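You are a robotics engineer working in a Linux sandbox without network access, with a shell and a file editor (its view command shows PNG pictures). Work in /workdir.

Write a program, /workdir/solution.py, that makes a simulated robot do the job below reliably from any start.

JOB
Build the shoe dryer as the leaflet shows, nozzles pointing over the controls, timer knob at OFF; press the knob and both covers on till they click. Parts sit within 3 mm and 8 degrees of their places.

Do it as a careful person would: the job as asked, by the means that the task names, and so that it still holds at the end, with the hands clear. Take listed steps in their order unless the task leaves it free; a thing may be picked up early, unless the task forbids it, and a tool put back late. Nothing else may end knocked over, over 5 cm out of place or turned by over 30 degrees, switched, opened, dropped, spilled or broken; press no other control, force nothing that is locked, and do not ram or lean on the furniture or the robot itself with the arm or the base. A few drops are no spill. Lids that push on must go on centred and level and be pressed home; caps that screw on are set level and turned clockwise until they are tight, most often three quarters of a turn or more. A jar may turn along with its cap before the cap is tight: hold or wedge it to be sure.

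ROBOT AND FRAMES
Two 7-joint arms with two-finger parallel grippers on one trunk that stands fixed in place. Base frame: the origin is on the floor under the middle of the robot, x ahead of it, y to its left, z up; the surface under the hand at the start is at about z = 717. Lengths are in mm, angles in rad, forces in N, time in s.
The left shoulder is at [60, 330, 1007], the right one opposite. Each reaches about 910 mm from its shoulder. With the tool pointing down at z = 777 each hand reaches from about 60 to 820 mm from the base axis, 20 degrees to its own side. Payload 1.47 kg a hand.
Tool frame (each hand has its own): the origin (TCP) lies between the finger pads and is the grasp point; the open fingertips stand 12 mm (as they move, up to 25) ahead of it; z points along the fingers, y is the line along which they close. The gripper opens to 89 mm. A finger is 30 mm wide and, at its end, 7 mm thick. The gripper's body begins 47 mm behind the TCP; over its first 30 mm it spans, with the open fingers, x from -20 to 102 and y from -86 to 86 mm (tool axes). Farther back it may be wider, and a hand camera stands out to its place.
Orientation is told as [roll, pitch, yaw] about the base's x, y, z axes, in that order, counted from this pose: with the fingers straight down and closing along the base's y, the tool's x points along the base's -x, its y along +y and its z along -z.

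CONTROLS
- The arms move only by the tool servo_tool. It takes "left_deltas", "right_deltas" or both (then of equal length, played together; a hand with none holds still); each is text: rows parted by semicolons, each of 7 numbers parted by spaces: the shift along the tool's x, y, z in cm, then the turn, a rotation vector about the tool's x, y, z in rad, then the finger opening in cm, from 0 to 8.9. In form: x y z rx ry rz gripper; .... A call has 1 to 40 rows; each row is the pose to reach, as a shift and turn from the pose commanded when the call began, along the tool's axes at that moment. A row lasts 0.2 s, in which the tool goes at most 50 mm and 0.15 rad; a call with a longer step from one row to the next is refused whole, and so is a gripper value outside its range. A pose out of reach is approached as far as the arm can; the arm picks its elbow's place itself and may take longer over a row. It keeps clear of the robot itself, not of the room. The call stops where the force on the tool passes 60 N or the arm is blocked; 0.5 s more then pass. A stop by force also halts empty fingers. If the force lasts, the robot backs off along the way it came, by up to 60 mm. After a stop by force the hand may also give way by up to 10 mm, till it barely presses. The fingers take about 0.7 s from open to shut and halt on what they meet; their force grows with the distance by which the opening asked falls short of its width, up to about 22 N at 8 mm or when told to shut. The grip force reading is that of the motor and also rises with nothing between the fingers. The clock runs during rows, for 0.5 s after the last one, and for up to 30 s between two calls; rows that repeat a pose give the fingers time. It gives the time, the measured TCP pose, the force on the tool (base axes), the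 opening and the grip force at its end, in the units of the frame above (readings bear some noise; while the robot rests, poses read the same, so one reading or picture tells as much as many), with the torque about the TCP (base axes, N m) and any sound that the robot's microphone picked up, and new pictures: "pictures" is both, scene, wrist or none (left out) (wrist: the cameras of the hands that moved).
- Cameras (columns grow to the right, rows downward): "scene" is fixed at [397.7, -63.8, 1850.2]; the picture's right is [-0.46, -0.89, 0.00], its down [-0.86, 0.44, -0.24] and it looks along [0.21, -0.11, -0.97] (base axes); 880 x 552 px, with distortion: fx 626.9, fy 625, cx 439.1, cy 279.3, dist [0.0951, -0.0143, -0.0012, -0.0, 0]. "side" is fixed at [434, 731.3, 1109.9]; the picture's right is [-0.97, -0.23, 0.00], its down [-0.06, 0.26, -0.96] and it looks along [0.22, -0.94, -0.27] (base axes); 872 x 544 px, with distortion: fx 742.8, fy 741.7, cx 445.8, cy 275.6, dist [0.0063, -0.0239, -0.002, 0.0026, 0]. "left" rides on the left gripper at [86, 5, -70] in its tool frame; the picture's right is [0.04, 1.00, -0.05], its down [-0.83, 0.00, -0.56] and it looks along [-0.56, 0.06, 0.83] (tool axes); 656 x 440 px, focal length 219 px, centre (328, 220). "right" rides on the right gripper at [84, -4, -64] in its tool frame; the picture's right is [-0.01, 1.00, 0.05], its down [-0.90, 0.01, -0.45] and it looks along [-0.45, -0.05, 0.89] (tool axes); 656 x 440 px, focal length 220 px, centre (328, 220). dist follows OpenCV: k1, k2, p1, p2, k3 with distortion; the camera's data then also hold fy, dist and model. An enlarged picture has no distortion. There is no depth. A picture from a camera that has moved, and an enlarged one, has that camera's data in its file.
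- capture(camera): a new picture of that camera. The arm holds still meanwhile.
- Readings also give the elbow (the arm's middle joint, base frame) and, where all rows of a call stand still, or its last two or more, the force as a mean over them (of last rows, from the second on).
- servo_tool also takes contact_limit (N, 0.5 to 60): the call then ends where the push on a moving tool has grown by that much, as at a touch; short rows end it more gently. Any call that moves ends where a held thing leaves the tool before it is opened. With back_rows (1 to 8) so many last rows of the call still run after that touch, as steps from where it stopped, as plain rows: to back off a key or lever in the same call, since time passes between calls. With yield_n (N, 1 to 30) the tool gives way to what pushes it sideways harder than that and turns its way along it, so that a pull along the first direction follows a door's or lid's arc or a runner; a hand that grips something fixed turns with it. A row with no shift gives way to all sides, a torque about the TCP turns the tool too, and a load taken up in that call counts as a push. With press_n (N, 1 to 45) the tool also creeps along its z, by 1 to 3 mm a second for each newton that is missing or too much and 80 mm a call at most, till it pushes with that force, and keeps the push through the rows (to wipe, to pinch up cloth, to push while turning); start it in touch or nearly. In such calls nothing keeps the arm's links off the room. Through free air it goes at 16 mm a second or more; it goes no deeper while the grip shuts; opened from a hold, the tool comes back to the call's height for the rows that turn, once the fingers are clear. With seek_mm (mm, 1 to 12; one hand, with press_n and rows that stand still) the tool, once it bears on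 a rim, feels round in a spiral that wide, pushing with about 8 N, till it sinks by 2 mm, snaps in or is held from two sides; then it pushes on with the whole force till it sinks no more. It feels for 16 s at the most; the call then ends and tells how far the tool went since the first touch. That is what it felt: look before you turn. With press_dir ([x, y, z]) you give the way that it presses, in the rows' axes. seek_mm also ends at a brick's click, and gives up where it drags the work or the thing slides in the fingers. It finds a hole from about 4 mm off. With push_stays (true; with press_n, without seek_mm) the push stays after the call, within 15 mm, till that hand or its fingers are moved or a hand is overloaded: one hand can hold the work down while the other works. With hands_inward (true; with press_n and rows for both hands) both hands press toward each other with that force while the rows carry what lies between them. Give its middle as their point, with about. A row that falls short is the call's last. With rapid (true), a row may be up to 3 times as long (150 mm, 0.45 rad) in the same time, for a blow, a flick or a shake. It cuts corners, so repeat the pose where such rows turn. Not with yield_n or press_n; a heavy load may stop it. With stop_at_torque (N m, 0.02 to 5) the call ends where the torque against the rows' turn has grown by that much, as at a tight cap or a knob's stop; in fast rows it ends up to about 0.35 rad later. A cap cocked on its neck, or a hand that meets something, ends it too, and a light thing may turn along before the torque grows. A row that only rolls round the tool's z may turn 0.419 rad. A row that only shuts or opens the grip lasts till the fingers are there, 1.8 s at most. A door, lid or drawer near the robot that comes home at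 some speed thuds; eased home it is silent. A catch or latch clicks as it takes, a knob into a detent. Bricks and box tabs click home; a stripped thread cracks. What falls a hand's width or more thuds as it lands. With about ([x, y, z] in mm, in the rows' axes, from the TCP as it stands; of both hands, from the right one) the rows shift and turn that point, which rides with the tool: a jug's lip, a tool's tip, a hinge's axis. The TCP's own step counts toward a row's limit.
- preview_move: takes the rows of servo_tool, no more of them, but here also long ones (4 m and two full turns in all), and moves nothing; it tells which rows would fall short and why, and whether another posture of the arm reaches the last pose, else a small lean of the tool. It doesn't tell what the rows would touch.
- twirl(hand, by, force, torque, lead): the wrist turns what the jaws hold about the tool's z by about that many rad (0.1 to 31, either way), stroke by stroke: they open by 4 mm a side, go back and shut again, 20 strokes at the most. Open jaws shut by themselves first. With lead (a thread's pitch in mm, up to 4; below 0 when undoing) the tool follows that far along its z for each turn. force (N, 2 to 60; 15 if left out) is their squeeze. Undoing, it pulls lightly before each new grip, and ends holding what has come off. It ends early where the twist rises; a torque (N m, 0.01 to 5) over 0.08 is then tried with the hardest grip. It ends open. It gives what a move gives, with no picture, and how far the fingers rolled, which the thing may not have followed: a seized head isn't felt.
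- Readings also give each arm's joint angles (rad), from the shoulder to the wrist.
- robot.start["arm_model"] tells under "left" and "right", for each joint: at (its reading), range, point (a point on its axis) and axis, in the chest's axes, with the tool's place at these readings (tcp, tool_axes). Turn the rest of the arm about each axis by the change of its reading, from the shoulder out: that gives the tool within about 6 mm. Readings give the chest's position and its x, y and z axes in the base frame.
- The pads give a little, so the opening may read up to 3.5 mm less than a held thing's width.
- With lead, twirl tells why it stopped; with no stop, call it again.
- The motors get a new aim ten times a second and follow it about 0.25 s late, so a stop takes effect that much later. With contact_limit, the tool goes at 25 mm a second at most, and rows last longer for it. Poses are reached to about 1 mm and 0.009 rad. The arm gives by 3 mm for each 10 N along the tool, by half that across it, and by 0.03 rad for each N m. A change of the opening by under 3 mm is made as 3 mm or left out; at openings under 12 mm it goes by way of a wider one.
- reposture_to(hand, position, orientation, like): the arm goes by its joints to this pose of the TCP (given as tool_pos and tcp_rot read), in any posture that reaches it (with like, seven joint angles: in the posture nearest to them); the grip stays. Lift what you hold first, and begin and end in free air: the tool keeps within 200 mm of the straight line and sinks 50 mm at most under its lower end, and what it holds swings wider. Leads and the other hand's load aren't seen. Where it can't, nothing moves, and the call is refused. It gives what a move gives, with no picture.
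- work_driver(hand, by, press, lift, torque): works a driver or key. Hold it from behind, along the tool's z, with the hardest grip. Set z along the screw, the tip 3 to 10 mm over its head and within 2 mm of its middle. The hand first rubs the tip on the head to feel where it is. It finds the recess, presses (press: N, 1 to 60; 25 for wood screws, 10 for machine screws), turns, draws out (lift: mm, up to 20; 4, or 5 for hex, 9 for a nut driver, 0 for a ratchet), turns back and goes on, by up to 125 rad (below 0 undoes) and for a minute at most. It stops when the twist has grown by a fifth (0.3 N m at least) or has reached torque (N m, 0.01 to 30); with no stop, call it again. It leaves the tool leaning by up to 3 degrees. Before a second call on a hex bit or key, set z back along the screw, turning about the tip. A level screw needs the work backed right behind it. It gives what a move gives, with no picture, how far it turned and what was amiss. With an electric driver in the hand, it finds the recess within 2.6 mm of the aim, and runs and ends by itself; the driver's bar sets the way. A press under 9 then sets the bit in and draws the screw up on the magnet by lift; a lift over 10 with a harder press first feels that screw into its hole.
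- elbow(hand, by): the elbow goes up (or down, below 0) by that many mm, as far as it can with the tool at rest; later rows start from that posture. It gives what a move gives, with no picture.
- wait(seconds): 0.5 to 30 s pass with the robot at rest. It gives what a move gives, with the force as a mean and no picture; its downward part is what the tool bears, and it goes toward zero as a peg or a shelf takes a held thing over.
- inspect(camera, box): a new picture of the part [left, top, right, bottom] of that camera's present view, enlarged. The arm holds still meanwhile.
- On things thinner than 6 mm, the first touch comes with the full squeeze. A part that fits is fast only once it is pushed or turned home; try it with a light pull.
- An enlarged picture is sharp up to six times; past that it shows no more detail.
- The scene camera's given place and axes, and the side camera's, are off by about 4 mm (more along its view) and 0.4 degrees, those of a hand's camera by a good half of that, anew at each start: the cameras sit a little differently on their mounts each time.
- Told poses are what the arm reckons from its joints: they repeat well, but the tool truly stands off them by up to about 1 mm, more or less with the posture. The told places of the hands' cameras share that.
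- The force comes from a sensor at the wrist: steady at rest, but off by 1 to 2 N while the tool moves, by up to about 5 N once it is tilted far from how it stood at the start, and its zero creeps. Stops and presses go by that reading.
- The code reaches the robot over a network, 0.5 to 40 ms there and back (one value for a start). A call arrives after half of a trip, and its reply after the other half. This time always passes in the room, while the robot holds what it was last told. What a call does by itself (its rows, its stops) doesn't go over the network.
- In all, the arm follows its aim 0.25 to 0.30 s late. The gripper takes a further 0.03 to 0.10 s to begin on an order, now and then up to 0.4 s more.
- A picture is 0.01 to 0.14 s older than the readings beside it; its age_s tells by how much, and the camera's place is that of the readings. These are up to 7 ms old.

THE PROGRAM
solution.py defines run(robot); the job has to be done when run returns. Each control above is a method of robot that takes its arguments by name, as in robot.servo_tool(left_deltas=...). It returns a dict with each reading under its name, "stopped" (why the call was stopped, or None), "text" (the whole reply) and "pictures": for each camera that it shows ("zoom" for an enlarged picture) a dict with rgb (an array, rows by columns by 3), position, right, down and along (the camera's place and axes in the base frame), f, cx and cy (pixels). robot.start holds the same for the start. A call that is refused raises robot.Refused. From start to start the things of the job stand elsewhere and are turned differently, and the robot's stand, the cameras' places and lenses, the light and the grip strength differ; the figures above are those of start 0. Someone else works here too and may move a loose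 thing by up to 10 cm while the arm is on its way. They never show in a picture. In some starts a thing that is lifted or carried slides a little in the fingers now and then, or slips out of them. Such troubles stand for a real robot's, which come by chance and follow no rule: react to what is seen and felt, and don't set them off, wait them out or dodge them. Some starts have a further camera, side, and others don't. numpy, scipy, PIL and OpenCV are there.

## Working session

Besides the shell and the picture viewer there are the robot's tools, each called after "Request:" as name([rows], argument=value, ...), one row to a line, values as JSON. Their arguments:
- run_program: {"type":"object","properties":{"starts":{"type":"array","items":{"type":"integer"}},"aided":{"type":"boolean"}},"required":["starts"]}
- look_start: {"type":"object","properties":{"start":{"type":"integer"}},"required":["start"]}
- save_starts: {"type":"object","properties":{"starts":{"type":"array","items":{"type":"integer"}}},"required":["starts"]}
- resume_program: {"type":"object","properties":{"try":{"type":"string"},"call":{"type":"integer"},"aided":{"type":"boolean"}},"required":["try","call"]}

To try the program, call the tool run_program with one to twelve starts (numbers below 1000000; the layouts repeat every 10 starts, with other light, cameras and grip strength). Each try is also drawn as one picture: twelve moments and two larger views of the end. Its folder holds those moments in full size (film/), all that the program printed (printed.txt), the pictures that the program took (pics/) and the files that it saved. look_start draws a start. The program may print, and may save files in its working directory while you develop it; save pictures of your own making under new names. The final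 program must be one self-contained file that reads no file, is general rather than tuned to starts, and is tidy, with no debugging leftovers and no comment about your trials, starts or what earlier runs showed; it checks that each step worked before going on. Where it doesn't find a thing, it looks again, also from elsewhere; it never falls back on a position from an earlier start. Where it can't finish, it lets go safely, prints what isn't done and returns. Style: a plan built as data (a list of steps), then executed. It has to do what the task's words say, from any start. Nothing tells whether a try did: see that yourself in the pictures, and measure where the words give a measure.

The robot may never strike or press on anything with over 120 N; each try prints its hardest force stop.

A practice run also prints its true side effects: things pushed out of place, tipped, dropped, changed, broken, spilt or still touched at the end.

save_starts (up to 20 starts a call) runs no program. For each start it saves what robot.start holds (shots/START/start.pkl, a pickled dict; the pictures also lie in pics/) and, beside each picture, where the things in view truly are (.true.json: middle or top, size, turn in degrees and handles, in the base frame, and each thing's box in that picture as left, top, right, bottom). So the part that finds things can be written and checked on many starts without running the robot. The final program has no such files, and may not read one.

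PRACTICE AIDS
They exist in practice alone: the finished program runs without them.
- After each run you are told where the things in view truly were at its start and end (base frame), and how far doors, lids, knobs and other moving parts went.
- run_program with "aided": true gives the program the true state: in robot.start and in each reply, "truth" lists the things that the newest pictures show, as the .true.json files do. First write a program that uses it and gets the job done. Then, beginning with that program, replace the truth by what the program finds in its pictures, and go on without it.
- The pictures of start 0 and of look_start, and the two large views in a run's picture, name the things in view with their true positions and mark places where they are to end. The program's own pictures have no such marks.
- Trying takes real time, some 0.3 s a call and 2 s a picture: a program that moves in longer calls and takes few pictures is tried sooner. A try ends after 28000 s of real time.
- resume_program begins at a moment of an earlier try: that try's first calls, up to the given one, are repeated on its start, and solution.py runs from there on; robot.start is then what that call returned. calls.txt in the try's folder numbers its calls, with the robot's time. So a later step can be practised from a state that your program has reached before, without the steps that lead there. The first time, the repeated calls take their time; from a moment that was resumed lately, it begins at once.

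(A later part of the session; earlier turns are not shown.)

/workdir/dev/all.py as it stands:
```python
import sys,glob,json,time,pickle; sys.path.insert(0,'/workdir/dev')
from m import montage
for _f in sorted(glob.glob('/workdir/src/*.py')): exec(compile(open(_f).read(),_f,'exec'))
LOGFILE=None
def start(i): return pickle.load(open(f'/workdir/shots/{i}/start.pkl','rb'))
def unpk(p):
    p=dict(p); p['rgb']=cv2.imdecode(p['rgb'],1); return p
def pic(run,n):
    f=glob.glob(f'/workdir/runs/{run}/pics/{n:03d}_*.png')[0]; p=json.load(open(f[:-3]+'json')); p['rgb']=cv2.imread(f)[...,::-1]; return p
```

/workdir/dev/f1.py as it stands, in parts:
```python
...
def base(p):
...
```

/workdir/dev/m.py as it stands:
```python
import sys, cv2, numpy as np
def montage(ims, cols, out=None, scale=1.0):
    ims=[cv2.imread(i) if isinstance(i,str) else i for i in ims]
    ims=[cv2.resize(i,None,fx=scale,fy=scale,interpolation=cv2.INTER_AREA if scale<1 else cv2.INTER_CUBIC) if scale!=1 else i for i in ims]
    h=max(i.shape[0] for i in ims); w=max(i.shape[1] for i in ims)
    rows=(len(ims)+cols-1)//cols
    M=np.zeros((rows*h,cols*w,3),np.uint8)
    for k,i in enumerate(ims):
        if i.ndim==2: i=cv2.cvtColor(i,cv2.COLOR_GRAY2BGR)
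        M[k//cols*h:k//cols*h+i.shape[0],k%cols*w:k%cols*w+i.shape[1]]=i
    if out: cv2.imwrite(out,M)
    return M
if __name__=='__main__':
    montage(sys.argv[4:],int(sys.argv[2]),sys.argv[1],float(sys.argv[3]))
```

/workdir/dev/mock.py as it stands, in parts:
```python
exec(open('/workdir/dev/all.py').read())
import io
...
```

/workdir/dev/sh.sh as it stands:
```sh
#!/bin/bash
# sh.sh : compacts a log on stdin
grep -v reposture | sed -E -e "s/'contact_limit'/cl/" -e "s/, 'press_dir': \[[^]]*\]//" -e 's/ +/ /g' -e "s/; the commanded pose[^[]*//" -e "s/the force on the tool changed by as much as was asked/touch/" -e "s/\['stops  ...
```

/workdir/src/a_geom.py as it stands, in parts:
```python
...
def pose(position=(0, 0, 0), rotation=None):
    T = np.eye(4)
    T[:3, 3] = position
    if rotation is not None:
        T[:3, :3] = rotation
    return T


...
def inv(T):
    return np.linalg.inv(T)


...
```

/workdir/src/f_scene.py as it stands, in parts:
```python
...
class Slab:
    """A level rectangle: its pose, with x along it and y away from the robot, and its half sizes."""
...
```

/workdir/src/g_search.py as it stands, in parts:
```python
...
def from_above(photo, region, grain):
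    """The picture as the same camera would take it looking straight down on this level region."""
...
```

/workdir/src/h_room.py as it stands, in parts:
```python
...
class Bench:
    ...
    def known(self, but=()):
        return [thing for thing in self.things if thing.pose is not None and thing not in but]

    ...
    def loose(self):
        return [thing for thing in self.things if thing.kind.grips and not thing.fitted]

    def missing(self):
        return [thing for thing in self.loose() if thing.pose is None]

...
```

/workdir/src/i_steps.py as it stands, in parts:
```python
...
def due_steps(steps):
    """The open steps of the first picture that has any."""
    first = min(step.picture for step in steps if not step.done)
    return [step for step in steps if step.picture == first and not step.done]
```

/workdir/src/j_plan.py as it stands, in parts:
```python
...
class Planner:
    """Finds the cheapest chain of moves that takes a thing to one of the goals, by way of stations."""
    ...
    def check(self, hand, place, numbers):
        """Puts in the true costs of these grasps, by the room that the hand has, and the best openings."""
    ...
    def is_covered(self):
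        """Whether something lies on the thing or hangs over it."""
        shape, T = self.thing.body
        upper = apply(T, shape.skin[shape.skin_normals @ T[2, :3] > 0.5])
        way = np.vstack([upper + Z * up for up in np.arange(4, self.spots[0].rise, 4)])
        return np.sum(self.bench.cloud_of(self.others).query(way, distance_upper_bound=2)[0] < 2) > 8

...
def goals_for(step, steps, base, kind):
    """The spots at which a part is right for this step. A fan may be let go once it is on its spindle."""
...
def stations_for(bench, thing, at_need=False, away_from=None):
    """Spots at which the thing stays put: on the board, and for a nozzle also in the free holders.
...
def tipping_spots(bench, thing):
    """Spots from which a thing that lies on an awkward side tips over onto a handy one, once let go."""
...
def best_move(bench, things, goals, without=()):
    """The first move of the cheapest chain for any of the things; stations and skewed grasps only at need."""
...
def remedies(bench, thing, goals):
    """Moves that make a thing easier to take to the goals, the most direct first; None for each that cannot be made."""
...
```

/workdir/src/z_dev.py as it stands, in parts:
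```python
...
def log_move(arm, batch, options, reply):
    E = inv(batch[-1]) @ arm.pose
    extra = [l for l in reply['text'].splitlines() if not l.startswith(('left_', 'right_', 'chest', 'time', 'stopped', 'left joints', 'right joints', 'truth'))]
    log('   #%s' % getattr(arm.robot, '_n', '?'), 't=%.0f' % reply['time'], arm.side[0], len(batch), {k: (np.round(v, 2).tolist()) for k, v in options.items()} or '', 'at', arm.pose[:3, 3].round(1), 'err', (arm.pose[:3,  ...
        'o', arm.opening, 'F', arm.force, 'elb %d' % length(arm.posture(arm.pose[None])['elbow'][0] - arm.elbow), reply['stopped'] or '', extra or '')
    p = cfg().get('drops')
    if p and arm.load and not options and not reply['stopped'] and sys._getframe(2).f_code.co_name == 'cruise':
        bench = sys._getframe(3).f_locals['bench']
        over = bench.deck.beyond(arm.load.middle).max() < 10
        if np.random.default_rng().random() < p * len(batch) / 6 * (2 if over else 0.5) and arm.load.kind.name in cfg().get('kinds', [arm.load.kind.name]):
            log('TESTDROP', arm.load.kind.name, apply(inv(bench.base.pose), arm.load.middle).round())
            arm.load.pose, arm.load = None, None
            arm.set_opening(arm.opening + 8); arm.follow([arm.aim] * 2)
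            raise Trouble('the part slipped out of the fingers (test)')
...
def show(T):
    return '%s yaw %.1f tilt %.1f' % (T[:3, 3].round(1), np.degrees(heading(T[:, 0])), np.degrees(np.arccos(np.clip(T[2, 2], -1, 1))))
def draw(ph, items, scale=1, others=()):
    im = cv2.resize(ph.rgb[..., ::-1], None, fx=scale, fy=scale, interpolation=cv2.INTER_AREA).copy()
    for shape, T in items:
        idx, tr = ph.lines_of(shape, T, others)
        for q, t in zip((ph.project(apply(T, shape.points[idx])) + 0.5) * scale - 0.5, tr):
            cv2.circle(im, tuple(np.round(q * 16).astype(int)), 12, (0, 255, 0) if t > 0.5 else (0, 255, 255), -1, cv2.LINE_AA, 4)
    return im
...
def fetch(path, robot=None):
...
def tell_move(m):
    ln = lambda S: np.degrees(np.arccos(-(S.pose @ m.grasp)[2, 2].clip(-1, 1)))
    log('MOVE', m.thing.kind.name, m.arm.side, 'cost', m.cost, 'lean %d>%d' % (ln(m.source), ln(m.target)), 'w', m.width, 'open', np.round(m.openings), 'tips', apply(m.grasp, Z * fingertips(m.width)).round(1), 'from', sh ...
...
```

Request:
run_program(starts=[110,111,112,113,114,115,116,118], aided=true)

```text
start 110: the program ran to its end; ended at 1467 s after 1138 calls; force stops 0; side effects: none; picture: runs/024_start110/film.png
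truly, at the start (base frame, mm): fan wheel middle [532.0, -148.0, 738.0], turned 60.0 degrees; air filter middle [497.0, -197.0, 729.0], turned 158.0 degrees; cedar block middle [642.0, -604.0, 736.0], turned -1.0 degrees; drip cup middle [871.0, 125.0, 731.0], turned -64.0 degrees; long air tube middle [763.0, -6.0, 793.0], turned 73.0 degrees; toe nozzle middle [807.0, 86.0, 763.0], turned 167.0 degrees; drip cup middle [595.0, 102.0, 731.0], turned 103.0 degrees; long air tube middle [700.0, 7.0, 793.0], turned 81.0 degrees; toe nozzle middle [736.0, 110.0, 740.0], turned -12.0 degrees; drip cup middle [496.0, -424.0, 731.0], turned -91.0 degrees; short air tube middle [573.0, -421.0, 764.0], turned -13.0 degrees; toe nozzle middle [662.0, -536.0, 763.0], turned -13.0 degrees; drip cup middle [442.0, -558.0, 731.0], turned 112.0 degrees; short air tube middle [719.0, -463.0, 764.0], turned -101.0 degrees; toe nozzle middle [578.0, -516.0, 763.0], turned -13.0 degrees; intake cover middle [589.0, -287.0, 734.0], turned -35.0 degrees
truly, at the end (base frame, mm): fan wheel middle [709.0, -219.0, 754.0], turned 49.0 degrees; air filter middle [709.0, -218.0, 776.0], turned 58.0 degrees; cedar block middle [689.0, -303.0, 773.0], turned -103.0 degrees; drip cup middle [804.0, -130.0, 778.0], turned 77.0 degrees; long air tube middle [804.0, -130.0, 842.0], turned 77.0 degrees; toe nozzle middle [785.0, -126.0, 932.0], turned -103.0 degrees; drip cup middle [755.0, -340.0, 778.0], turned -103.0 degrees; long air tube middle [788.0, -200.0, 842.0], turned 77.0 degrees; toe nozzle middle [769.0, -196.0, 932.0], turned -103.0 degrees; drip cup middle [788.0, -200.0, 778.0], turned -103.0 degrees; short air tube middle [772.0, -270.0, 813.0], turned -103.0 degrees;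 toe nozzle middle [753.0, -265.0, 874.0], turned -103.0 degrees; drip cup middle [771.0, -270.0, 778.0], turned -103.0 degrees; short air tube middle [755.0, -339.0, 813.0], turned -103.0 degrees; toe nozzle middle [737.0, -335.0, 874.0], turned -103.0 degrees; intake cover middle [709.0, -219.0, 780.0], turned -172.0 degrees
Trying anew: the part slipped out of the fingers (test).
Trying anew: no drip cup could be found and taken.
Trying anew: the part slipped out of the fingers (test).
Trying anew: no nozzle could be found and taken.
Trying anew: the part slipped out of the fingers (test).
Trying anew: no nozzle could be found and taken.
The shoe dryer is built.

start 111: the program ran to its end; ended at 1681 s after 1321 calls; force stops 0; side effects: none; picture: runs/024_start111/film.png
truly, at the start (base frame, mm): fan wheel middle [535.0, 204.0, 750.0], turned 112.0 degrees; air filter middle [581.0, 22.0, 744.0], turned -86.0 degrees; cedar block middle [652.0, 138.0, 748.0], turned -78.0 degrees; drip cup middle [564.0, 93.0, 743.0], turned 126.0 degrees; long air tube middle [705.0, 297.0, 804.0], turned 88.0 degrees; toe nozzle middle [647.0, 454.0, 743.0], turned 2.0 degrees; drip cup middle [517.0, 415.0, 743.0], turned 21.0 degrees; long air tube middle [660.0, 271.0, 804.0], turned 107.0 degrees; toe nozzle middle [634.0, 394.0, 774.0], turned -175.0 degrees; drip cup middle [614.0, -232.0, 743.0], turned -69.0 degrees; short air tube middle [762.0, -255.0, 775.0], turned 145.0 degrees; toe nozzle middle [862.0, -219.0, 741.0], turned 72.0 degrees; drip cup middle [661.0, -350.0, 735.0], turned 27.0 degrees; short air tube middle [557.0, -42.0, 775.0], turned -94.0 degrees; toe nozzle middle [717.0, -196.0, 747.0], turned -155.0 degrees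; intake cover middle [791.0, 345.0, 746.0], turned 10.0 degrees
truly, at the end (base frame, mm): fan wheel middle [718.0, 85.0, 765.0], turned 59.0 degrees; air filter middle [719.0, 85.0, 787.0], turned -23.0 degrees; cedar block middle [726.0, 0.0, 784.0], turned -85.0 degrees; drip cup middle [793.0, 56.0, 789.0], turned 95.0 degrees; long air tube middle [781.0, 196.0, 852.0], turned 95.0 degrees; toe nozzle middle [768.0, 125.0, 940.0], turned -85.0 degrees; drip cup middle [787.0, 126.0, 789.0], turned -85.0 degrees; long air tube middle [787.0, 126.0, 852.0], turned 95.0 degrees; toe nozzle middle [774.0, 54.0, 883.0], turned -85.0 degrees; drip cup middle [781.0, 196.0, 789.0], turned -85.0 degrees; short air tube middle [798.0, -14.0, 824.0], turned -85.0 degrees; toe nozzle middle [762.0, 195.0, 940.0], turned -85.0 degrees; drip cup middle [799.0, -14.0, 789.0], turned 94.0 degrees; short air tube middle [793.0, 56.0, 824.0], turned -85.0 degrees; toe nozzle middle [780.0, -16.0, 883.0], turned -85.0 degrees; intake cover middle [719.0, 85.0, 791.0], turned -3.0 degrees
Trying anew: the part slipped out of the fingers (test).
Trying anew: the part slipped out of the fingers (test).
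Trying anew: no fan wheel could be found and taken.
Trying anew: the part slipped out of the fingers (test).
Trying anew: the fan wheel cannot be put in place as it lies.
Trying anew: the fan wheel cannot be put in place as it lies.
Trying anew: the part slipped out of the fingers (test).
Trying anew: the part slipped out of the fingers (test).
Trying anew: the part slipped out of the fingers (test).
Trying anew: the nozzle is not home.
Trying anew: the part slipped out of the fingers (test).
Trying anew: no nozzle could be found and taken.
The shoe dryer is built.

start 112: the program ran to its end; ended at 1810 s after 1431 calls; force stops 0; side effects: shoes nozzle1 was dropped, not set down; picture: runs/024_start112/film.png
truly, at the start (base frame, mm): fan wheel middle [641.0, 69.0, 733.0], turned 104.0 degrees; air filter middle [680.0, -157.0, 728.0], turned -125.0 degrees; cedar block middle [572.0, -134.0, 728.0], turned -123.0 degrees; drip cup middle [660.0, -435.0, 727.0], turned 169.0 degrees; long air tube middle [724.0, 155.0, 785.0], turned 117.0 degrees; toe nozzle middle [758.0, 326.0, 728.0], turned 143.0 degrees; drip cup middle [559.0, 217.0, 727.0], turned -87.0 degrees; long air tube middle [665.0, 157.0, 785.0], turned 100.0 degrees; toe nozzle middle [623.0, 339.0, 725.0], turned -111.0 degrees; drip cup middle [591.0, -231.0, 724.0], turned -3.0 degrees; short air tube middle [902.0, -268.0, 758.0], turned -72.0 degrees; toe nozzle middle [912.0, -427.0, 725.0], turned 36.0 degrees; drip cup middle [638.0, -57.0, 727.0], turned -97.0 degrees; short air tube middle [787.0, -287.0, 758.0], turned 103.0 degrees; toe nozzle middle [712.0, -245.0, 729.0], turned 152.0 degrees; intake cover middle [548.0, 122.0, 729.0], turned -126.0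 degrees
truly, at the end (base frame, mm): fan wheel middle [758.0, -38.0, 748.0], turned -20.0 degrees; air filter middle [758.0, -38.0, 769.0], turned -55.0 degrees; cedar block middle [772.0, -120.0, 766.0], turned 100.0 degrees; drip cup middle [832.0, -60.0, 771.0], turned -80.0 degrees; long air tube middle [808.0, 75.0, 833.0], turned 100.0 degrees; toe nozzle middle [814.0, -63.0, 863.0], turned -80.0 degrees; drip cup middle [808.0, 75.0, 771.0], turned 100.0 degrees; long air tube middle [820.0, 8.0, 832.0], turned 100.0 degrees; toe nozzle middle [766.0, -67.0, 781.0], turned -160.0 degrees; drip cup middle [820.0, 7.0, 771.0], turned 100.0 degrees; short air tube middle [844.0, -127.0, 805.0], turned -80.0 degrees; toe nozzle middle [802.0, 4.0, 918.0], turned -80.0 degrees; drip cup middle [843.0, -127.0, 771.0], turned -80.0 degrees; short air tube middle [832.0, -60.0, 805.0], turned 100.0 degrees; toe nozzle middle [825.0, -130.0, 863.0], turned -80.0 degrees; intake cover middle [757.0, -38.0, 773.0], turned -90.0 degrees
Trying anew: the part slipped out of the fingers (test).
Trying anew: the part slipped out of the fingers (test).
Trying anew: the nozzle cannot be put in place as it lies.
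Trying anew: the nozzle cannot be put in place as it lies.
Trying anew: the nozzle cannot be put in place as it lies.
Trying anew: the nozzle cannot be put in place as it lies.
Trying anew: the part slipped out of the fingers (test).
Trying anew: no nozzle could be found and taken.
Trying anew: no nozzle could be found and taken.
Trying anew: no nozzle could be found and taken.
Trying anew: no nozzle could be found and taken.
Trying anew: no nozzle could be found and taken.
Trying anew: no nozzle could be found and taken.
Trying anew: no nozzle could be found and taken.
Trying anew: no nozzle could be found and taken.
Trying anew: no nozzle could be found and taken.
Trying anew: no nozzle could be found and taken.
Not fitted: nozzle.

start 113: the program ran to its end; ended at 2588 s after 1554 calls; force stops 0; side effects: shoes nozzle0 on the floor; picture: runs/024_start113/film.png
truly, at the start (base frame, mm): fan wheel middle [607.0, 10.0, 736.0], turned 101.0 degrees; air filter middle [544.0, -76.0, 730.0], turned 11.0 degrees; cedar block middle [780.0, -351.0, 734.0], turned -94.0 degrees; drip cup middle [583.0, 190.0, 729.0], turned -68.0 degrees; long air tube middle [769.0, 72.0, 791.0], turned 81.0 degrees; toe nozzle middle [862.0, 199.0, 731.0], turned 127.0 degrees; drip cup middle [527.0, 58.0, 726.0], turned -62.0 degrees; long air tube middle [682.0, 85.0, 791.0], turned 84.0 degrees; toe nozzle middle [685.0, 229.0, 731.0], turned -98.0 degrees; drip cup middle [546.0, -542.0, 726.0], turned -2.0 degrees; short air tube middle [703.0, -522.0, 762.0], turned 86.0 degrees; toe nozzle middle [727.0, -434.0, 731.0], turned -1.0 degrees; drip cup middle [489.0, -401.0, 729.0], turned -119.0 degrees; short air tube middle [607.0, -233.0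, 762.0], turned 19.0 degrees; toe nozzle middle [607.0, -480.0, 731.0], turned 88.0 degrees; intake cover middle [620.0, -80.0, 732.0], turned 180.0 degrees
truly, at the end (base frame, mm): fan wheel middle [708.0, -140.0, 751.0], turned -65.0 degrees; air filter middle [708.0, -140.0, 774.0], turned -34.0 degrees; cedar block middle [694.0, -226.0, 771.0], turned -99.0 degrees; drip cup middle [785.0, -116.0, 776.0], turned -99.0 degrees; long air tube middle [797.0, -45.0, 840.0], turned 81.0 degrees; toe nozzle middle [244.0, 388.0, 11.0], turned 156.0 degrees; drip cup middle [796.0, -45.0, 776.0], turned -99.0 degrees; long air tube middle [785.0, -116.0, 840.0], turned 81.0 degrees; toe nozzle middle [744.0, -255.0, 872.0], turned -99.0 degrees; drip cup middle [774.0, -186.0, 776.0], turned 81.0 degrees; short air tube middle [763.0, -258.0, 811.0], turned 81.0 degrees; toe nozzle middle [664.0, -392.0, 752.0], turned -145.0 degrees; drip cup middle [763.0, -257.0, 776.0], turned 82.0 degrees; short air tube middle [774.0, -186.0, 811.0], turned 81.0 degrees; toe nozzle middle [755.0, -183.0, 872.0], turned -99.0 degrees; intake cover middle [708.0, -140.0, 778.0], turned -110.0 degrees
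Trying anew: the part slipped out of the fingers (test).
Trying anew: the part slipped out of the fingers (test).
Trying anew: the part slipped out of the fingers (test).
Trying anew: the part slipped out of the fingers (test).
Trying anew: no nozzle could be found and taken.
Trying anew: no nozzle could be found and taken.
Trying anew: no nozzle could be found and taken.
Trying anew: no nozzle could be found and taken.
Trying anew: no nozzle could be found and taken.
Trying anew: no nozzle could be found and taken.
Trying anew: no nozzle could be found and taken.
Trying anew: no nozzle could be found and taken.
Trying anew: no nozzle could be found and taken.
Not fitted: nozzle, nozzle.

start 114: the program ran to its end; ended at 2648 s after 1362 calls; force stops 0; side effects: shoes tube0 on the floor; picture: runs/024_start114/film.png
truly, at the start (base frame, mm): fan wheel middle [562.0, 174.0, 734.0], turned 4.0 degrees; air filter middle [552.0, -112.0, 725.0], turned 82.0 degrees; cedar block middle [835.0, -234.0, 732.0], turned 176.0 degrees; drip cup middle [584.0, 272.0, 727.0], turned -130.0 degrees; long air tube middle [748.0, 229.0, 790.0], turned 97.0 degrees; toe nozzle middle [748.0, 315.0, 734.0], turned -83.0 degrees; drip cup middle [538.0, 360.0, 727.0], turned -117.0 degrees; long air tube middle [660.0, 218.0, 790.0], turned -85.0 degrees; toe nozzle middle [644.0, 348.0, 738.0], turned -39.0 degrees; drip cup middle [636.0, -211.0, 727.0], turned 131.0 degrees; short air tube middle [763.0, -478.0, 724.0], turned -9.0 degrees; toe nozzle middle [871.0, -290.0, 729.0], turned 143.0 degrees; drip cup middle [649.0, -294.0, 727.0], turned 29.0 degrees; short air tube middle [708.0, -481.0, 727.0], turned -94.0 degrees; toe nozzle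 middle [742.0, -290.0, 734.0], turned 19.0 degrees; intake cover middle [656.0, -80.0, 730.0], turned -165.0 degrees
truly, at the end (base frame, mm): fan wheel middle [749.0, 6.0, 750.0], turned -51.0 degrees; air filter middle [749.0, 6.0, 773.0], turned -33.0 degrees; cedar block middle [760.0, -81.0, 770.0], turned -83.0 degrees; drip cup middle [808.0, 124.0, 775.0], turned -82.0 degrees; long air tube middle [513.0, 271.0, 7.0], turned -162.0 degrees; toe nozzle middle [748.0, 315.0, 734.0], turned -83.0 degrees; drip cup middle [818.0, 52.0, 775.0], turned -83.0 degrees; long air tube middle [817.0, 52.0, 840.0], turned -83.0 degrees; toe nozzle middle [644.0, 348.0, 738.0], turned -39.0 degrees; drip cup middle [836.0, -92.0, 775.0], turned -82.0 degrees; short air tube middle [827.0, -20.0, 810.0], turned 98.0 degrees; toe nozzle middle [871.0, -290.0, 729.0], turned 143.0 degrees; drip cup middle [827.0, -20.0, 775.0], turned -83.0 degrees; short air tube middle [836.0, -92.0, 810.0], turned 97.0 degrees; toe nozzle middle [742.0, -290.0, 734.0], turned 19.0 degrees; intake cover middle [749.0, 7.0, 777.0], turned -125.0 degrees
Trying anew: the fingers met something on their way to the cedar cover.
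Trying anew: the part slipped out of the fingers (test).
Trying anew: the part slipped out of the fingers (test).
Trying anew: the part slipped out of the fingers (test).
Trying anew: no long tube could be found and taken.
Trying anew: no long tube could be found and taken.
Trying anew: no long tube could be found and taken.
Trying anew: no long tube could be found and taken.
Trying anew: the long tube is not where it was seen.
Trying anew: the fingers missed the long tube.
Trying anew: the fingers missed the long tube.
Trying anew: the long tube is not where it was seen.
Trying anew: no long tube could be found and taken.
Trying anew: the fingers missed the long tube.
Trying anew: no long tube could be found and taken.
Trying anew: the fingers missed the long tube.
Trying anew: the long tube is not where it was seen.
Not fitted: long tube, nozzle, nozzle, nozzle, nozzle.

start 115: the program ran to its end; ended at 1317 s after 1077 calls; force stops 0; side effects: none; picture: runs/024_start115/film.png
truly, at the start (base frame, mm): fan wheel middle [443.0, 501.0, 733.0], turned 98.0 degrees; air filter middle [509.0, 234.0, 731.0], turned 38.0 degrees; cedar block middle [752.0, -252.0, 726.0], turned 31.0 degrees; drip cup middle [634.0, 134.0, 730.0], turned 58.0 degrees; long air tube middle [699.0, 380.0, 790.0], turned -76.0 degrees; toe nozzle middle [733.0, 448.0, 740.0], turned -76.0 degrees; drip cup middle [545.0, 83.0, 730.0], turned -148.0 degrees; long air tube middle [615.0, 365.0, 790.0], turned 100.0 degrees; toe nozzle middle [549.0, 507.0, 732.0], turned -24.0 degrees; drip cup middle [548.0, 12.0, 730.0], turned -155.0 degrees; short air tube middle [604.0, -249.0, 762.0], turned 4.0 degrees; toe nozzle middle [888.0, -126.0, 728.0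], turned 110.0 degrees; drip cup middle [675.0, -274.0, 722.0], turned 94.0 degrees; short air tube middle [711.0, -169.0, 762.0], turned -61.0 degrees; toe nozzle middle [782.0, -32.0, 733.0], turned 30.0 degrees; intake cover middle [489.0, 401.0, 733.0], turned -159.0 degrees
truly, at the end (base frame, mm): fan wheel middle [710.0, 166.0, 752.0], turned -141.0 degrees; air filter middle [710.0, 166.0, 774.0], turned 109.0 degrees; cedar block middle [725.0, 82.0, 771.0], turned 100.0 degrees; drip cup middle [798.0, 75.0, 776.0], turned -80.0 degrees; long air tube middle [774.0, 213.0, 839.0], turned -80.0 degrees; toe nozzle middle [743.0, 279.0, 927.0], turned -80.0 degrees; drip cup middle [774.0, 213.0, 776.0], turned -80.0 degrees; long air tube middle [762.0, 282.0, 839.0], turned 100.0 degrees; toe nozzle middle [768.0, 141.0, 870.0], turned -80.0 degrees; drip cup middle [786.0, 144.0, 776.0], turned -80.0 degrees; short air tube middle [786.0, 144.0, 810.0], turned 100.0 degrees; toe nozzle middle [779.0, 72.0, 870.0], turned -80.0 degrees; drip cup middle [762.0, 282.0, 776.0], turned -80.0 degrees; short air tube middle [798.0, 75.0, 810.0], turned -80.0 degrees; toe nozzle middle [755.0, 210.0, 927.0], turned -80.0 degrees; intake cover middle [710.0, 166.0, 778.0], turned 147.0 degrees
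Trying anew: the part slipped out of the fingers (test).
Trying anew: the part slipped out of the fingers (test).
Trying anew: no nozzle could be found and taken.
The shoe dryer is built.

start 116: the program ran to its end; ended at 1706 s after 1308 calls; force stops 0; side effects: none; picture: runs/024_start116/film.png
truly, at the start (base frame, mm): fan wheel middle [515.0, 123.0, 735.0], turned 151.0 degrees; air filter middle [539.0, -145.0, 730.0], turned 77.0 degrees; cedar block middle [562.0, 41.0, 737.0], turned -122.0 degrees; drip cup middle [632.0, 41.0, 732.0], turned 94.0 degrees; long air tube middle [732.0, 179.0, 791.0], turned 83.0 degrees; toe nozzle middle [725.0, 327.0, 741.0], turned 21.0 degrees; drip cup middle [795.0, 327.0, 732.0], turned 51.0 degrees; long air tube middle [662.0, 200.0, 791.0], turned 94.0 degrees; toe nozzle middle [656.0, 298.0, 762.0], turned -176.0 degrees; drip cup middle [578.0, -311.0, 732.0], turned -9.0 degrees; short air tube middle [753.0, -368.0, 764.0], turned 17.0 degrees; toe nozzle middle [814.0, -221.0, 734.0], turned -173.0 degrees; drip cup middle [681.0, -432.0, 724.0], turned -94.0 degrees; short air tube middle [597.0, -434.0, 755.0], turned 103.0 degrees; toe nozzle middle [726.0, -230.0, 740.0], turned 117.0 degrees; intake cover middle [513.0, 241.0, 732.0], turned 98.0 degrees
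truly, at the end (base frame, mm): fan wheel middle [732.0, -5.0, 754.0], turned 63.0 degrees; air filter middle [732.0, -4.0, 775.0], turned -175.0 degrees; cedar block middle [737.0, -88.0, 772.0], turned -86.0 degrees; drip cup middle [799.0, 34.0, 777.0], turned 93.0 degrees; long air tube middle [795.0, 102.0, 838.0], turned 94.0 degrees; toe nozzle middle [780.0, 32.0, 925.0], turned -86.0 degrees; drip cup middle [795.0, 102.0, 777.0], turned 94.0 degrees; long air tube middle [799.0, 34.0, 838.0], turned 94.0 degrees; toe nozzle middle [785.0, -35.0, 869.0], turned -87.0 degrees; drip cup middle [804.0, -35.0, 777.0], turned -87.0 degrees; short air tube middle [808.0, -103.0, 811.0], turned 94.0 degrees; toe nozzle middle [777.0, 101.0, 925.0], turned -87.0 degrees; drip cup middle [808.0, -103.0, 777.0], turned 94.0 degrees; short air tube middle [804.0, -34.0, 811.0], turned -87.0 degrees; toe nozzle middle [790.0, -104.0, 869.0], turned -86.0 degrees; intake cover middle [732.0, -5.0, 779.0], turned -1.0 degrees
Trying anew: the part slipped out of the fingers (test).
Trying anew: the part slipped out of the fingers (test).
Trying anew: the part slipped out of the fingers (test).
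Trying anew: the part slipped out of the fingers (test).
Trying anew: the part slipped out of the fingers (test).
Trying anew: the part slipped out of the fingers (test).
Trying anew: the nozzle is not home.
Trying anew: the part slipped out of the fingers (test).
Trying anew: no nozzle could be found and taken.
Trying anew: no nozzle could be found and taken.
Trying anew: no nozzle could be found and taken.
The shoe dryer is built.

start 118: the program ran to its end; ended at 1637 s after 1188 calls; force stops 0; side effects: none; picture: runs/024_start118/film.png
truly, at the start (base frame, mm): fan wheel middle [580.0, 292.0, 732.0], turned -106.0 degrees; air filter middle [645.0, -35.0, 727.0], turned 175.0 degrees; cedar block middle [604.0, -292.0, 731.0], turned -124.0 degrees; drip cup middle [666.0, 374.0, 724.0], turned 147.0 degrees; long air tube middle [756.0, 188.0, 785.0], turned 93.0 degrees; toe nozzle middle [715.0, 274.0, 736.0], turned 58.0 degrees; drip cup middle [530.0, 150.0, 723.0], turned 98.0 degrees; long air tube middle [673.0, 183.0, 785.0], turned 93.0 degrees; toe nozzle middle [667.0, 281.0, 756.0], turned -177.0 degrees; drip cup middle [566.0, -193.0, 726.0], turned -7.0 degrees; short air tube middle [871.0, -388.0, 757.0], turned 43.0 degrees; toe nozzle middle [760.0, -270.0, 734.0], turned 12.0 degrees; drip cup middle [585.0, -382.0, 726.0], turned 26.0 degrees; short air tube middle [861.0, -271.0, 757.0], turned -159.0 degrees; toe nozzle middle [697.0, -397.0, 724.0], turned 29.0 degrees; intake cover middle [539.0, -25.0, 725.0], turned -164.0 degrees
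truly, at the end (base frame, mm): fan wheel middle [743.0, -22.0, 747.0], turned 131.0 degrees; air filter middle [743.0, -22.0, 769.0], turned 145.0 degrees; drip cup middle [807.0, 84.0, 771.0], turned 93.0 degrees; long air tube middle [807.0, 85.0, 832.0], turned 93.0 degrees; toe nozzle middle [662.0, -14.0, 745.0], turned 108.0 degrees; drip cup middle [810.0, 16.0, 770.0], turned 94.0 degrees; long air tube middle [810.0, 16.0, 832.0], turned 93.0 degrees; toe nozzle middle [796.0, -54.0, 863.0], turned -87.0 degrees; drip cup middle [818.0, -121.0, 771.0], turned 94.0 degrees; short air tube middle [814.0, -52.0, 804.0], turned 93.0 degrees; toe nozzle middle [792.0, 16.0, 919.0], turned -87.0 degrees; drip cup middle [814.0, -53.0, 771.0], turned 95.0 degrees; short air tube middle [818.0, -121.0, 804.0], turned -87.0 degrees; toe nozzle middle [799.0, -122.0, 863.0], turned -88.0 degrees; intake cover middle [743.0, -22.0, 773.0], turned -10.0 degrees; cedar cover middle [747.0, -105.0, 773.0], turned -87.0 degrees
Trying anew: the part slipped out of the fingers (test).
Trying anew: no nozzle could be found and taken.
Trying anew: the part slipped out of the fingers (test).
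Trying anew: the part slipped out of the fingers (test).
Trying anew: no nozzle could be found and taken.
Trying anew: the part slipped out of the fingers (test).
Trying anew: no nozzle could be found and taken.
Trying anew: no nozzle could be found and taken.
Trying anew: no nozzle could be found and taken.
Trying anew: no nozzle could be found and taken.
Trying anew: no nozzle could be found and taken.
Not fitted: nozzle.
```

```bash
cd /workdir; for r in runs/024*; do echo -n "${r: -3}: "; grep -h TESTDROP $r/log.txt | sed -E 's/TESTDROP//; s/\.//g; s/ +/ /g' | tr '\n' ';'; echo; done; grep -c CRASH runs/024*/log.txt | tr '\n' ' '; cat > dev/endview.py <<'E'
exec(open('/workdir/dev/all.py').read())
ims=[]
for r in sys.argv[1:]:
    f=f'/workdir/runs/{r}.pkl' if '/' in r else sorted(glob.glob(f'/workdir/runs/{r}/ck/[0-9]*.pkl'))[-1]
    w,=fetch(f); b=w.bench; ph=w.eyes.overview
    flat=from_above(ph,Slab(b.base.pose@pose([0,-20,0]),np.array([260,170])),0.8)
    im=draw(flat,[t.body for t in b.known() if t in b.loose()],1); cv2.putText(im,f[-24:],(5,15),0,0.5,(0,0,255)); ims.append(im)
    print(f[-24:],[(t.kind.name,show(inv(b.base.pose)@t.pose)) for t in b.known() if t in b.loose()][:3],[t.kind.name for t in b.missing()])
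montage(ims,2,'/workdir/v/a.png',1)
E
python3 dev/endview.py 024_start112 024_start113 024_start114 024_start118
```

```text
110:  520 drip cup [-52 -75 42];1222 nozzle [ 28 -61 168];1558 nozzle [-281 -169 35];
111:  260 fan wheel [ -61 -113 81]; 302 fan wheel [-38 -81 50]; 478 fan wheel [ -0 -36 25];1028 short tube [ 61 -41 73];1075 short tube [115 -10 67];1271 short tube [106 -71 65];1842 nozzle [-276 -10 57];
112:  221 cedar block [ 83 -36 27];1100 nozzle [ 34 17 125];1535 nozzle [148 -49 97];
113:  660 drip cup [-117 -11 41]; 760 short tube [134 0 71];1103 nozzle [108 18 130];1382 nozzle [ 32 -59 169];
114:  555 drip cup [37 37 44]; 900 short tube [128 -48 74];1004 long tube [-137 -2 99];
115:  242 fan wheel [ -0 -35 24]; 759 drip cup [ 83 -128 41];
116:  313 air filter [ 48 -129 16]; 542 drip cup [34 34 40]; 659 drip cup [ -1 -153 43]; 767 short tube [115 -17 66]; 888 short tube [ -15 -176 29]; 944 short tube [104 34 72];1453 nozzle [-103 17 180];
118:  530 drip cup [ 87 -71 42];1504 nozzle [-274 -59 6];1532 nozzle [-275 -41 5];1798 nozzle [-117 -16 181];
runs/024_start110/log.txt:0 runs/024_start111/log.txt:0 runs/024_start112/log.txt:0 runs/024_start113/log.txt:0 runs/024_start114/log.txt:0 runs/024_start115/log.txt:0 runs/024_start116/log.txt:0 runs/024_start118/log.txt:0 024_start112/ck/1431.pkl [('nozzle', '[41.9  7.5 10.3] yaw -80.0 tilt 84.1')] []
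024_start113/ck/1554.pkl [('nozzle', '[224.9 -69.7 -20. ] yaw -45.9 tilt 113.3')] ['nozzle']
024_start114/ck/1362.pkl [('nozzle', '[252.  -90.6 -40.2] yaw 101.8 tilt 60.8'), ('nozzle', '[-339.3  -57.5  -34. ] yaw 43.0 tilt 84.1'), ('nozzle', '[342.5  16.3 -40.2] yaw -134.2 tilt 60.8')] []
024_start118/ck/1188.pkl [('nozzle', '[-21.9 -79.5  -4. ] yaw -165.2 tilt 139.4')] []
```

View /workdir/v/a.png

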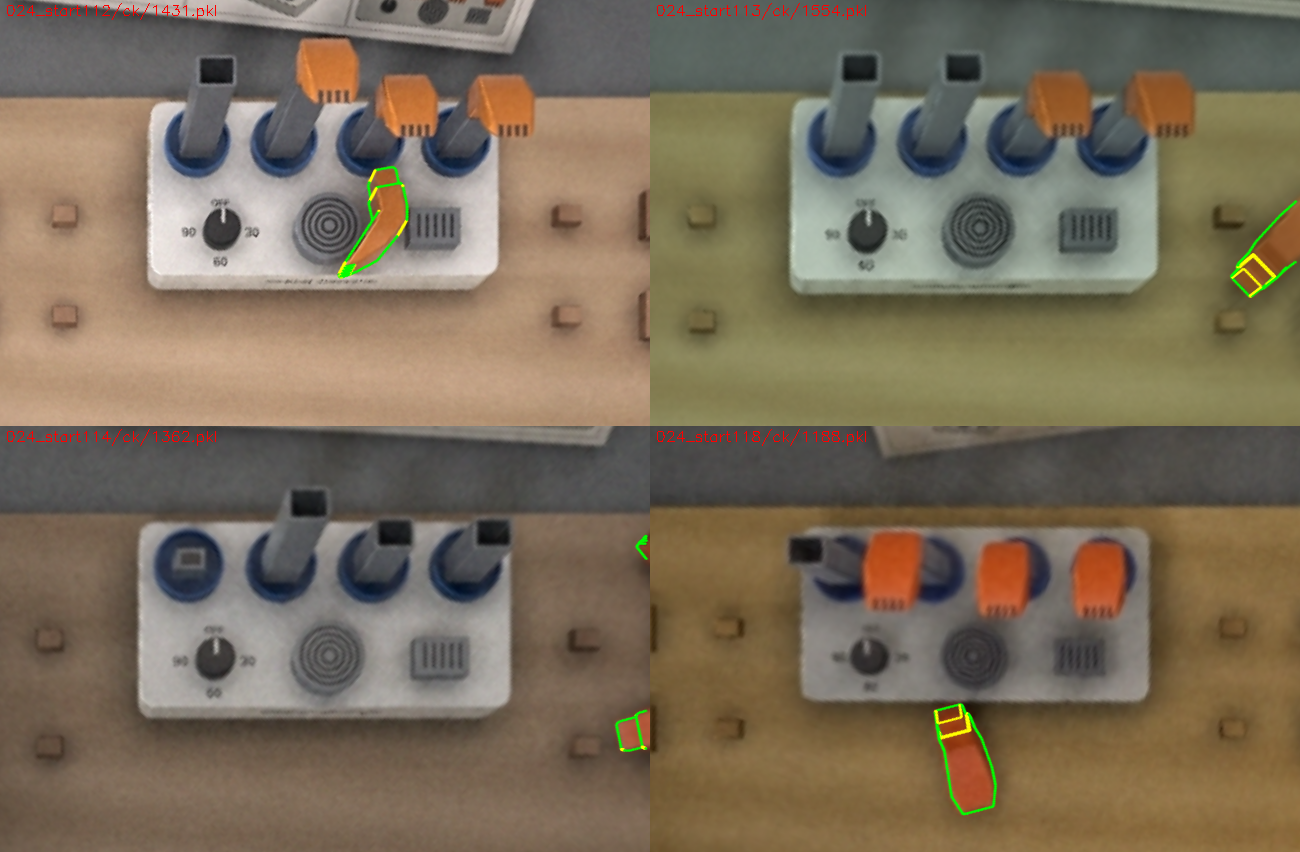

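```bash
cd /workdir; cat > dev/why.py <<'E'
exec(open('/workdir/dev/all.py').read())
for r in sys.argv[1:]:
    f=f'/workdir/runs/{r}.pkl' if '/' in r else sorted(glob.glob(f'/workdir/runs/{r}/ck/[0-9]*.pkl'))[-1]
    w,=fetch(f); b=w.bench; due=due_steps(w.steps)
    th=next(t for t in b.known() if t in b.loose() and t.kind.name==due[0].part)
    goals=goals_for(due[0],w.steps,b.base,th.kind)
    tips=tipping_spots(b,th); st=stations_for(b,th,True)
    P=Planner(b,th,goals,st+tips,True)
    print(r,'covered',P.is_covered(),'stations',len(st),'tips',len(tips))
    for h in (0,1):
        n=np.flatnonzero(np.isfinite(P.costs[h,0]))
        if len(n): P.check(h,0,n)
        ok=np.isfinite(P.costs[h,0])
        print(' hand',h,'rough',len(n),'free',ok.sum(),'widths',np.unique(P.widths[ok].round()),'shared with stations',np.isfinite(P.costs[h,1:1+len(st)][:,ok]).sum(),'tips',np.isfinite(P.costs[h,1+len(st):1+len(st)+len(tips)][:,ok]).sum(),'goal',np.isfinite(P.costs[h,-1][ok]).sum())
    t=time.time()
    for m in [best_move(b,[th],goals),*remedies(b,th,goals)]: tell_move(m) if m else print('  None')
E
python3 dev/why.py 024_start112 024_start113 024_start118 | dev/sh.sh 200
```

```text
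024_start112 covered False stations 152 tips 384
 hand 0 rough 8 free 0 widths [] shared with stations 0 tips 0 goal 0
 hand 1 rough 3 free 0 widths [] shared with stations 0 tips 0 goal 0
 None
 None
 None
 None
024_start113 covered False stations 152 tips 384
 hand 0 rough 0 free 0 widths [] shared with stations 0 tips 0 goal 0
 hand 1 rough 348 free 200 widths [29. 39.] shared with stations 0 tips 0 goal 0
 None
 None
 None
 None
024_start118 covered False stations 152 tips 384
 hand 0 rough 302 free 91 widths [28. 37.] shared with stations 0 tips 0 goal 0
 hand 1 rough 92 free 43 widths [28. 37.] shared with stations 0 tips 0 goal 0
 None
 None
 None
 None
```

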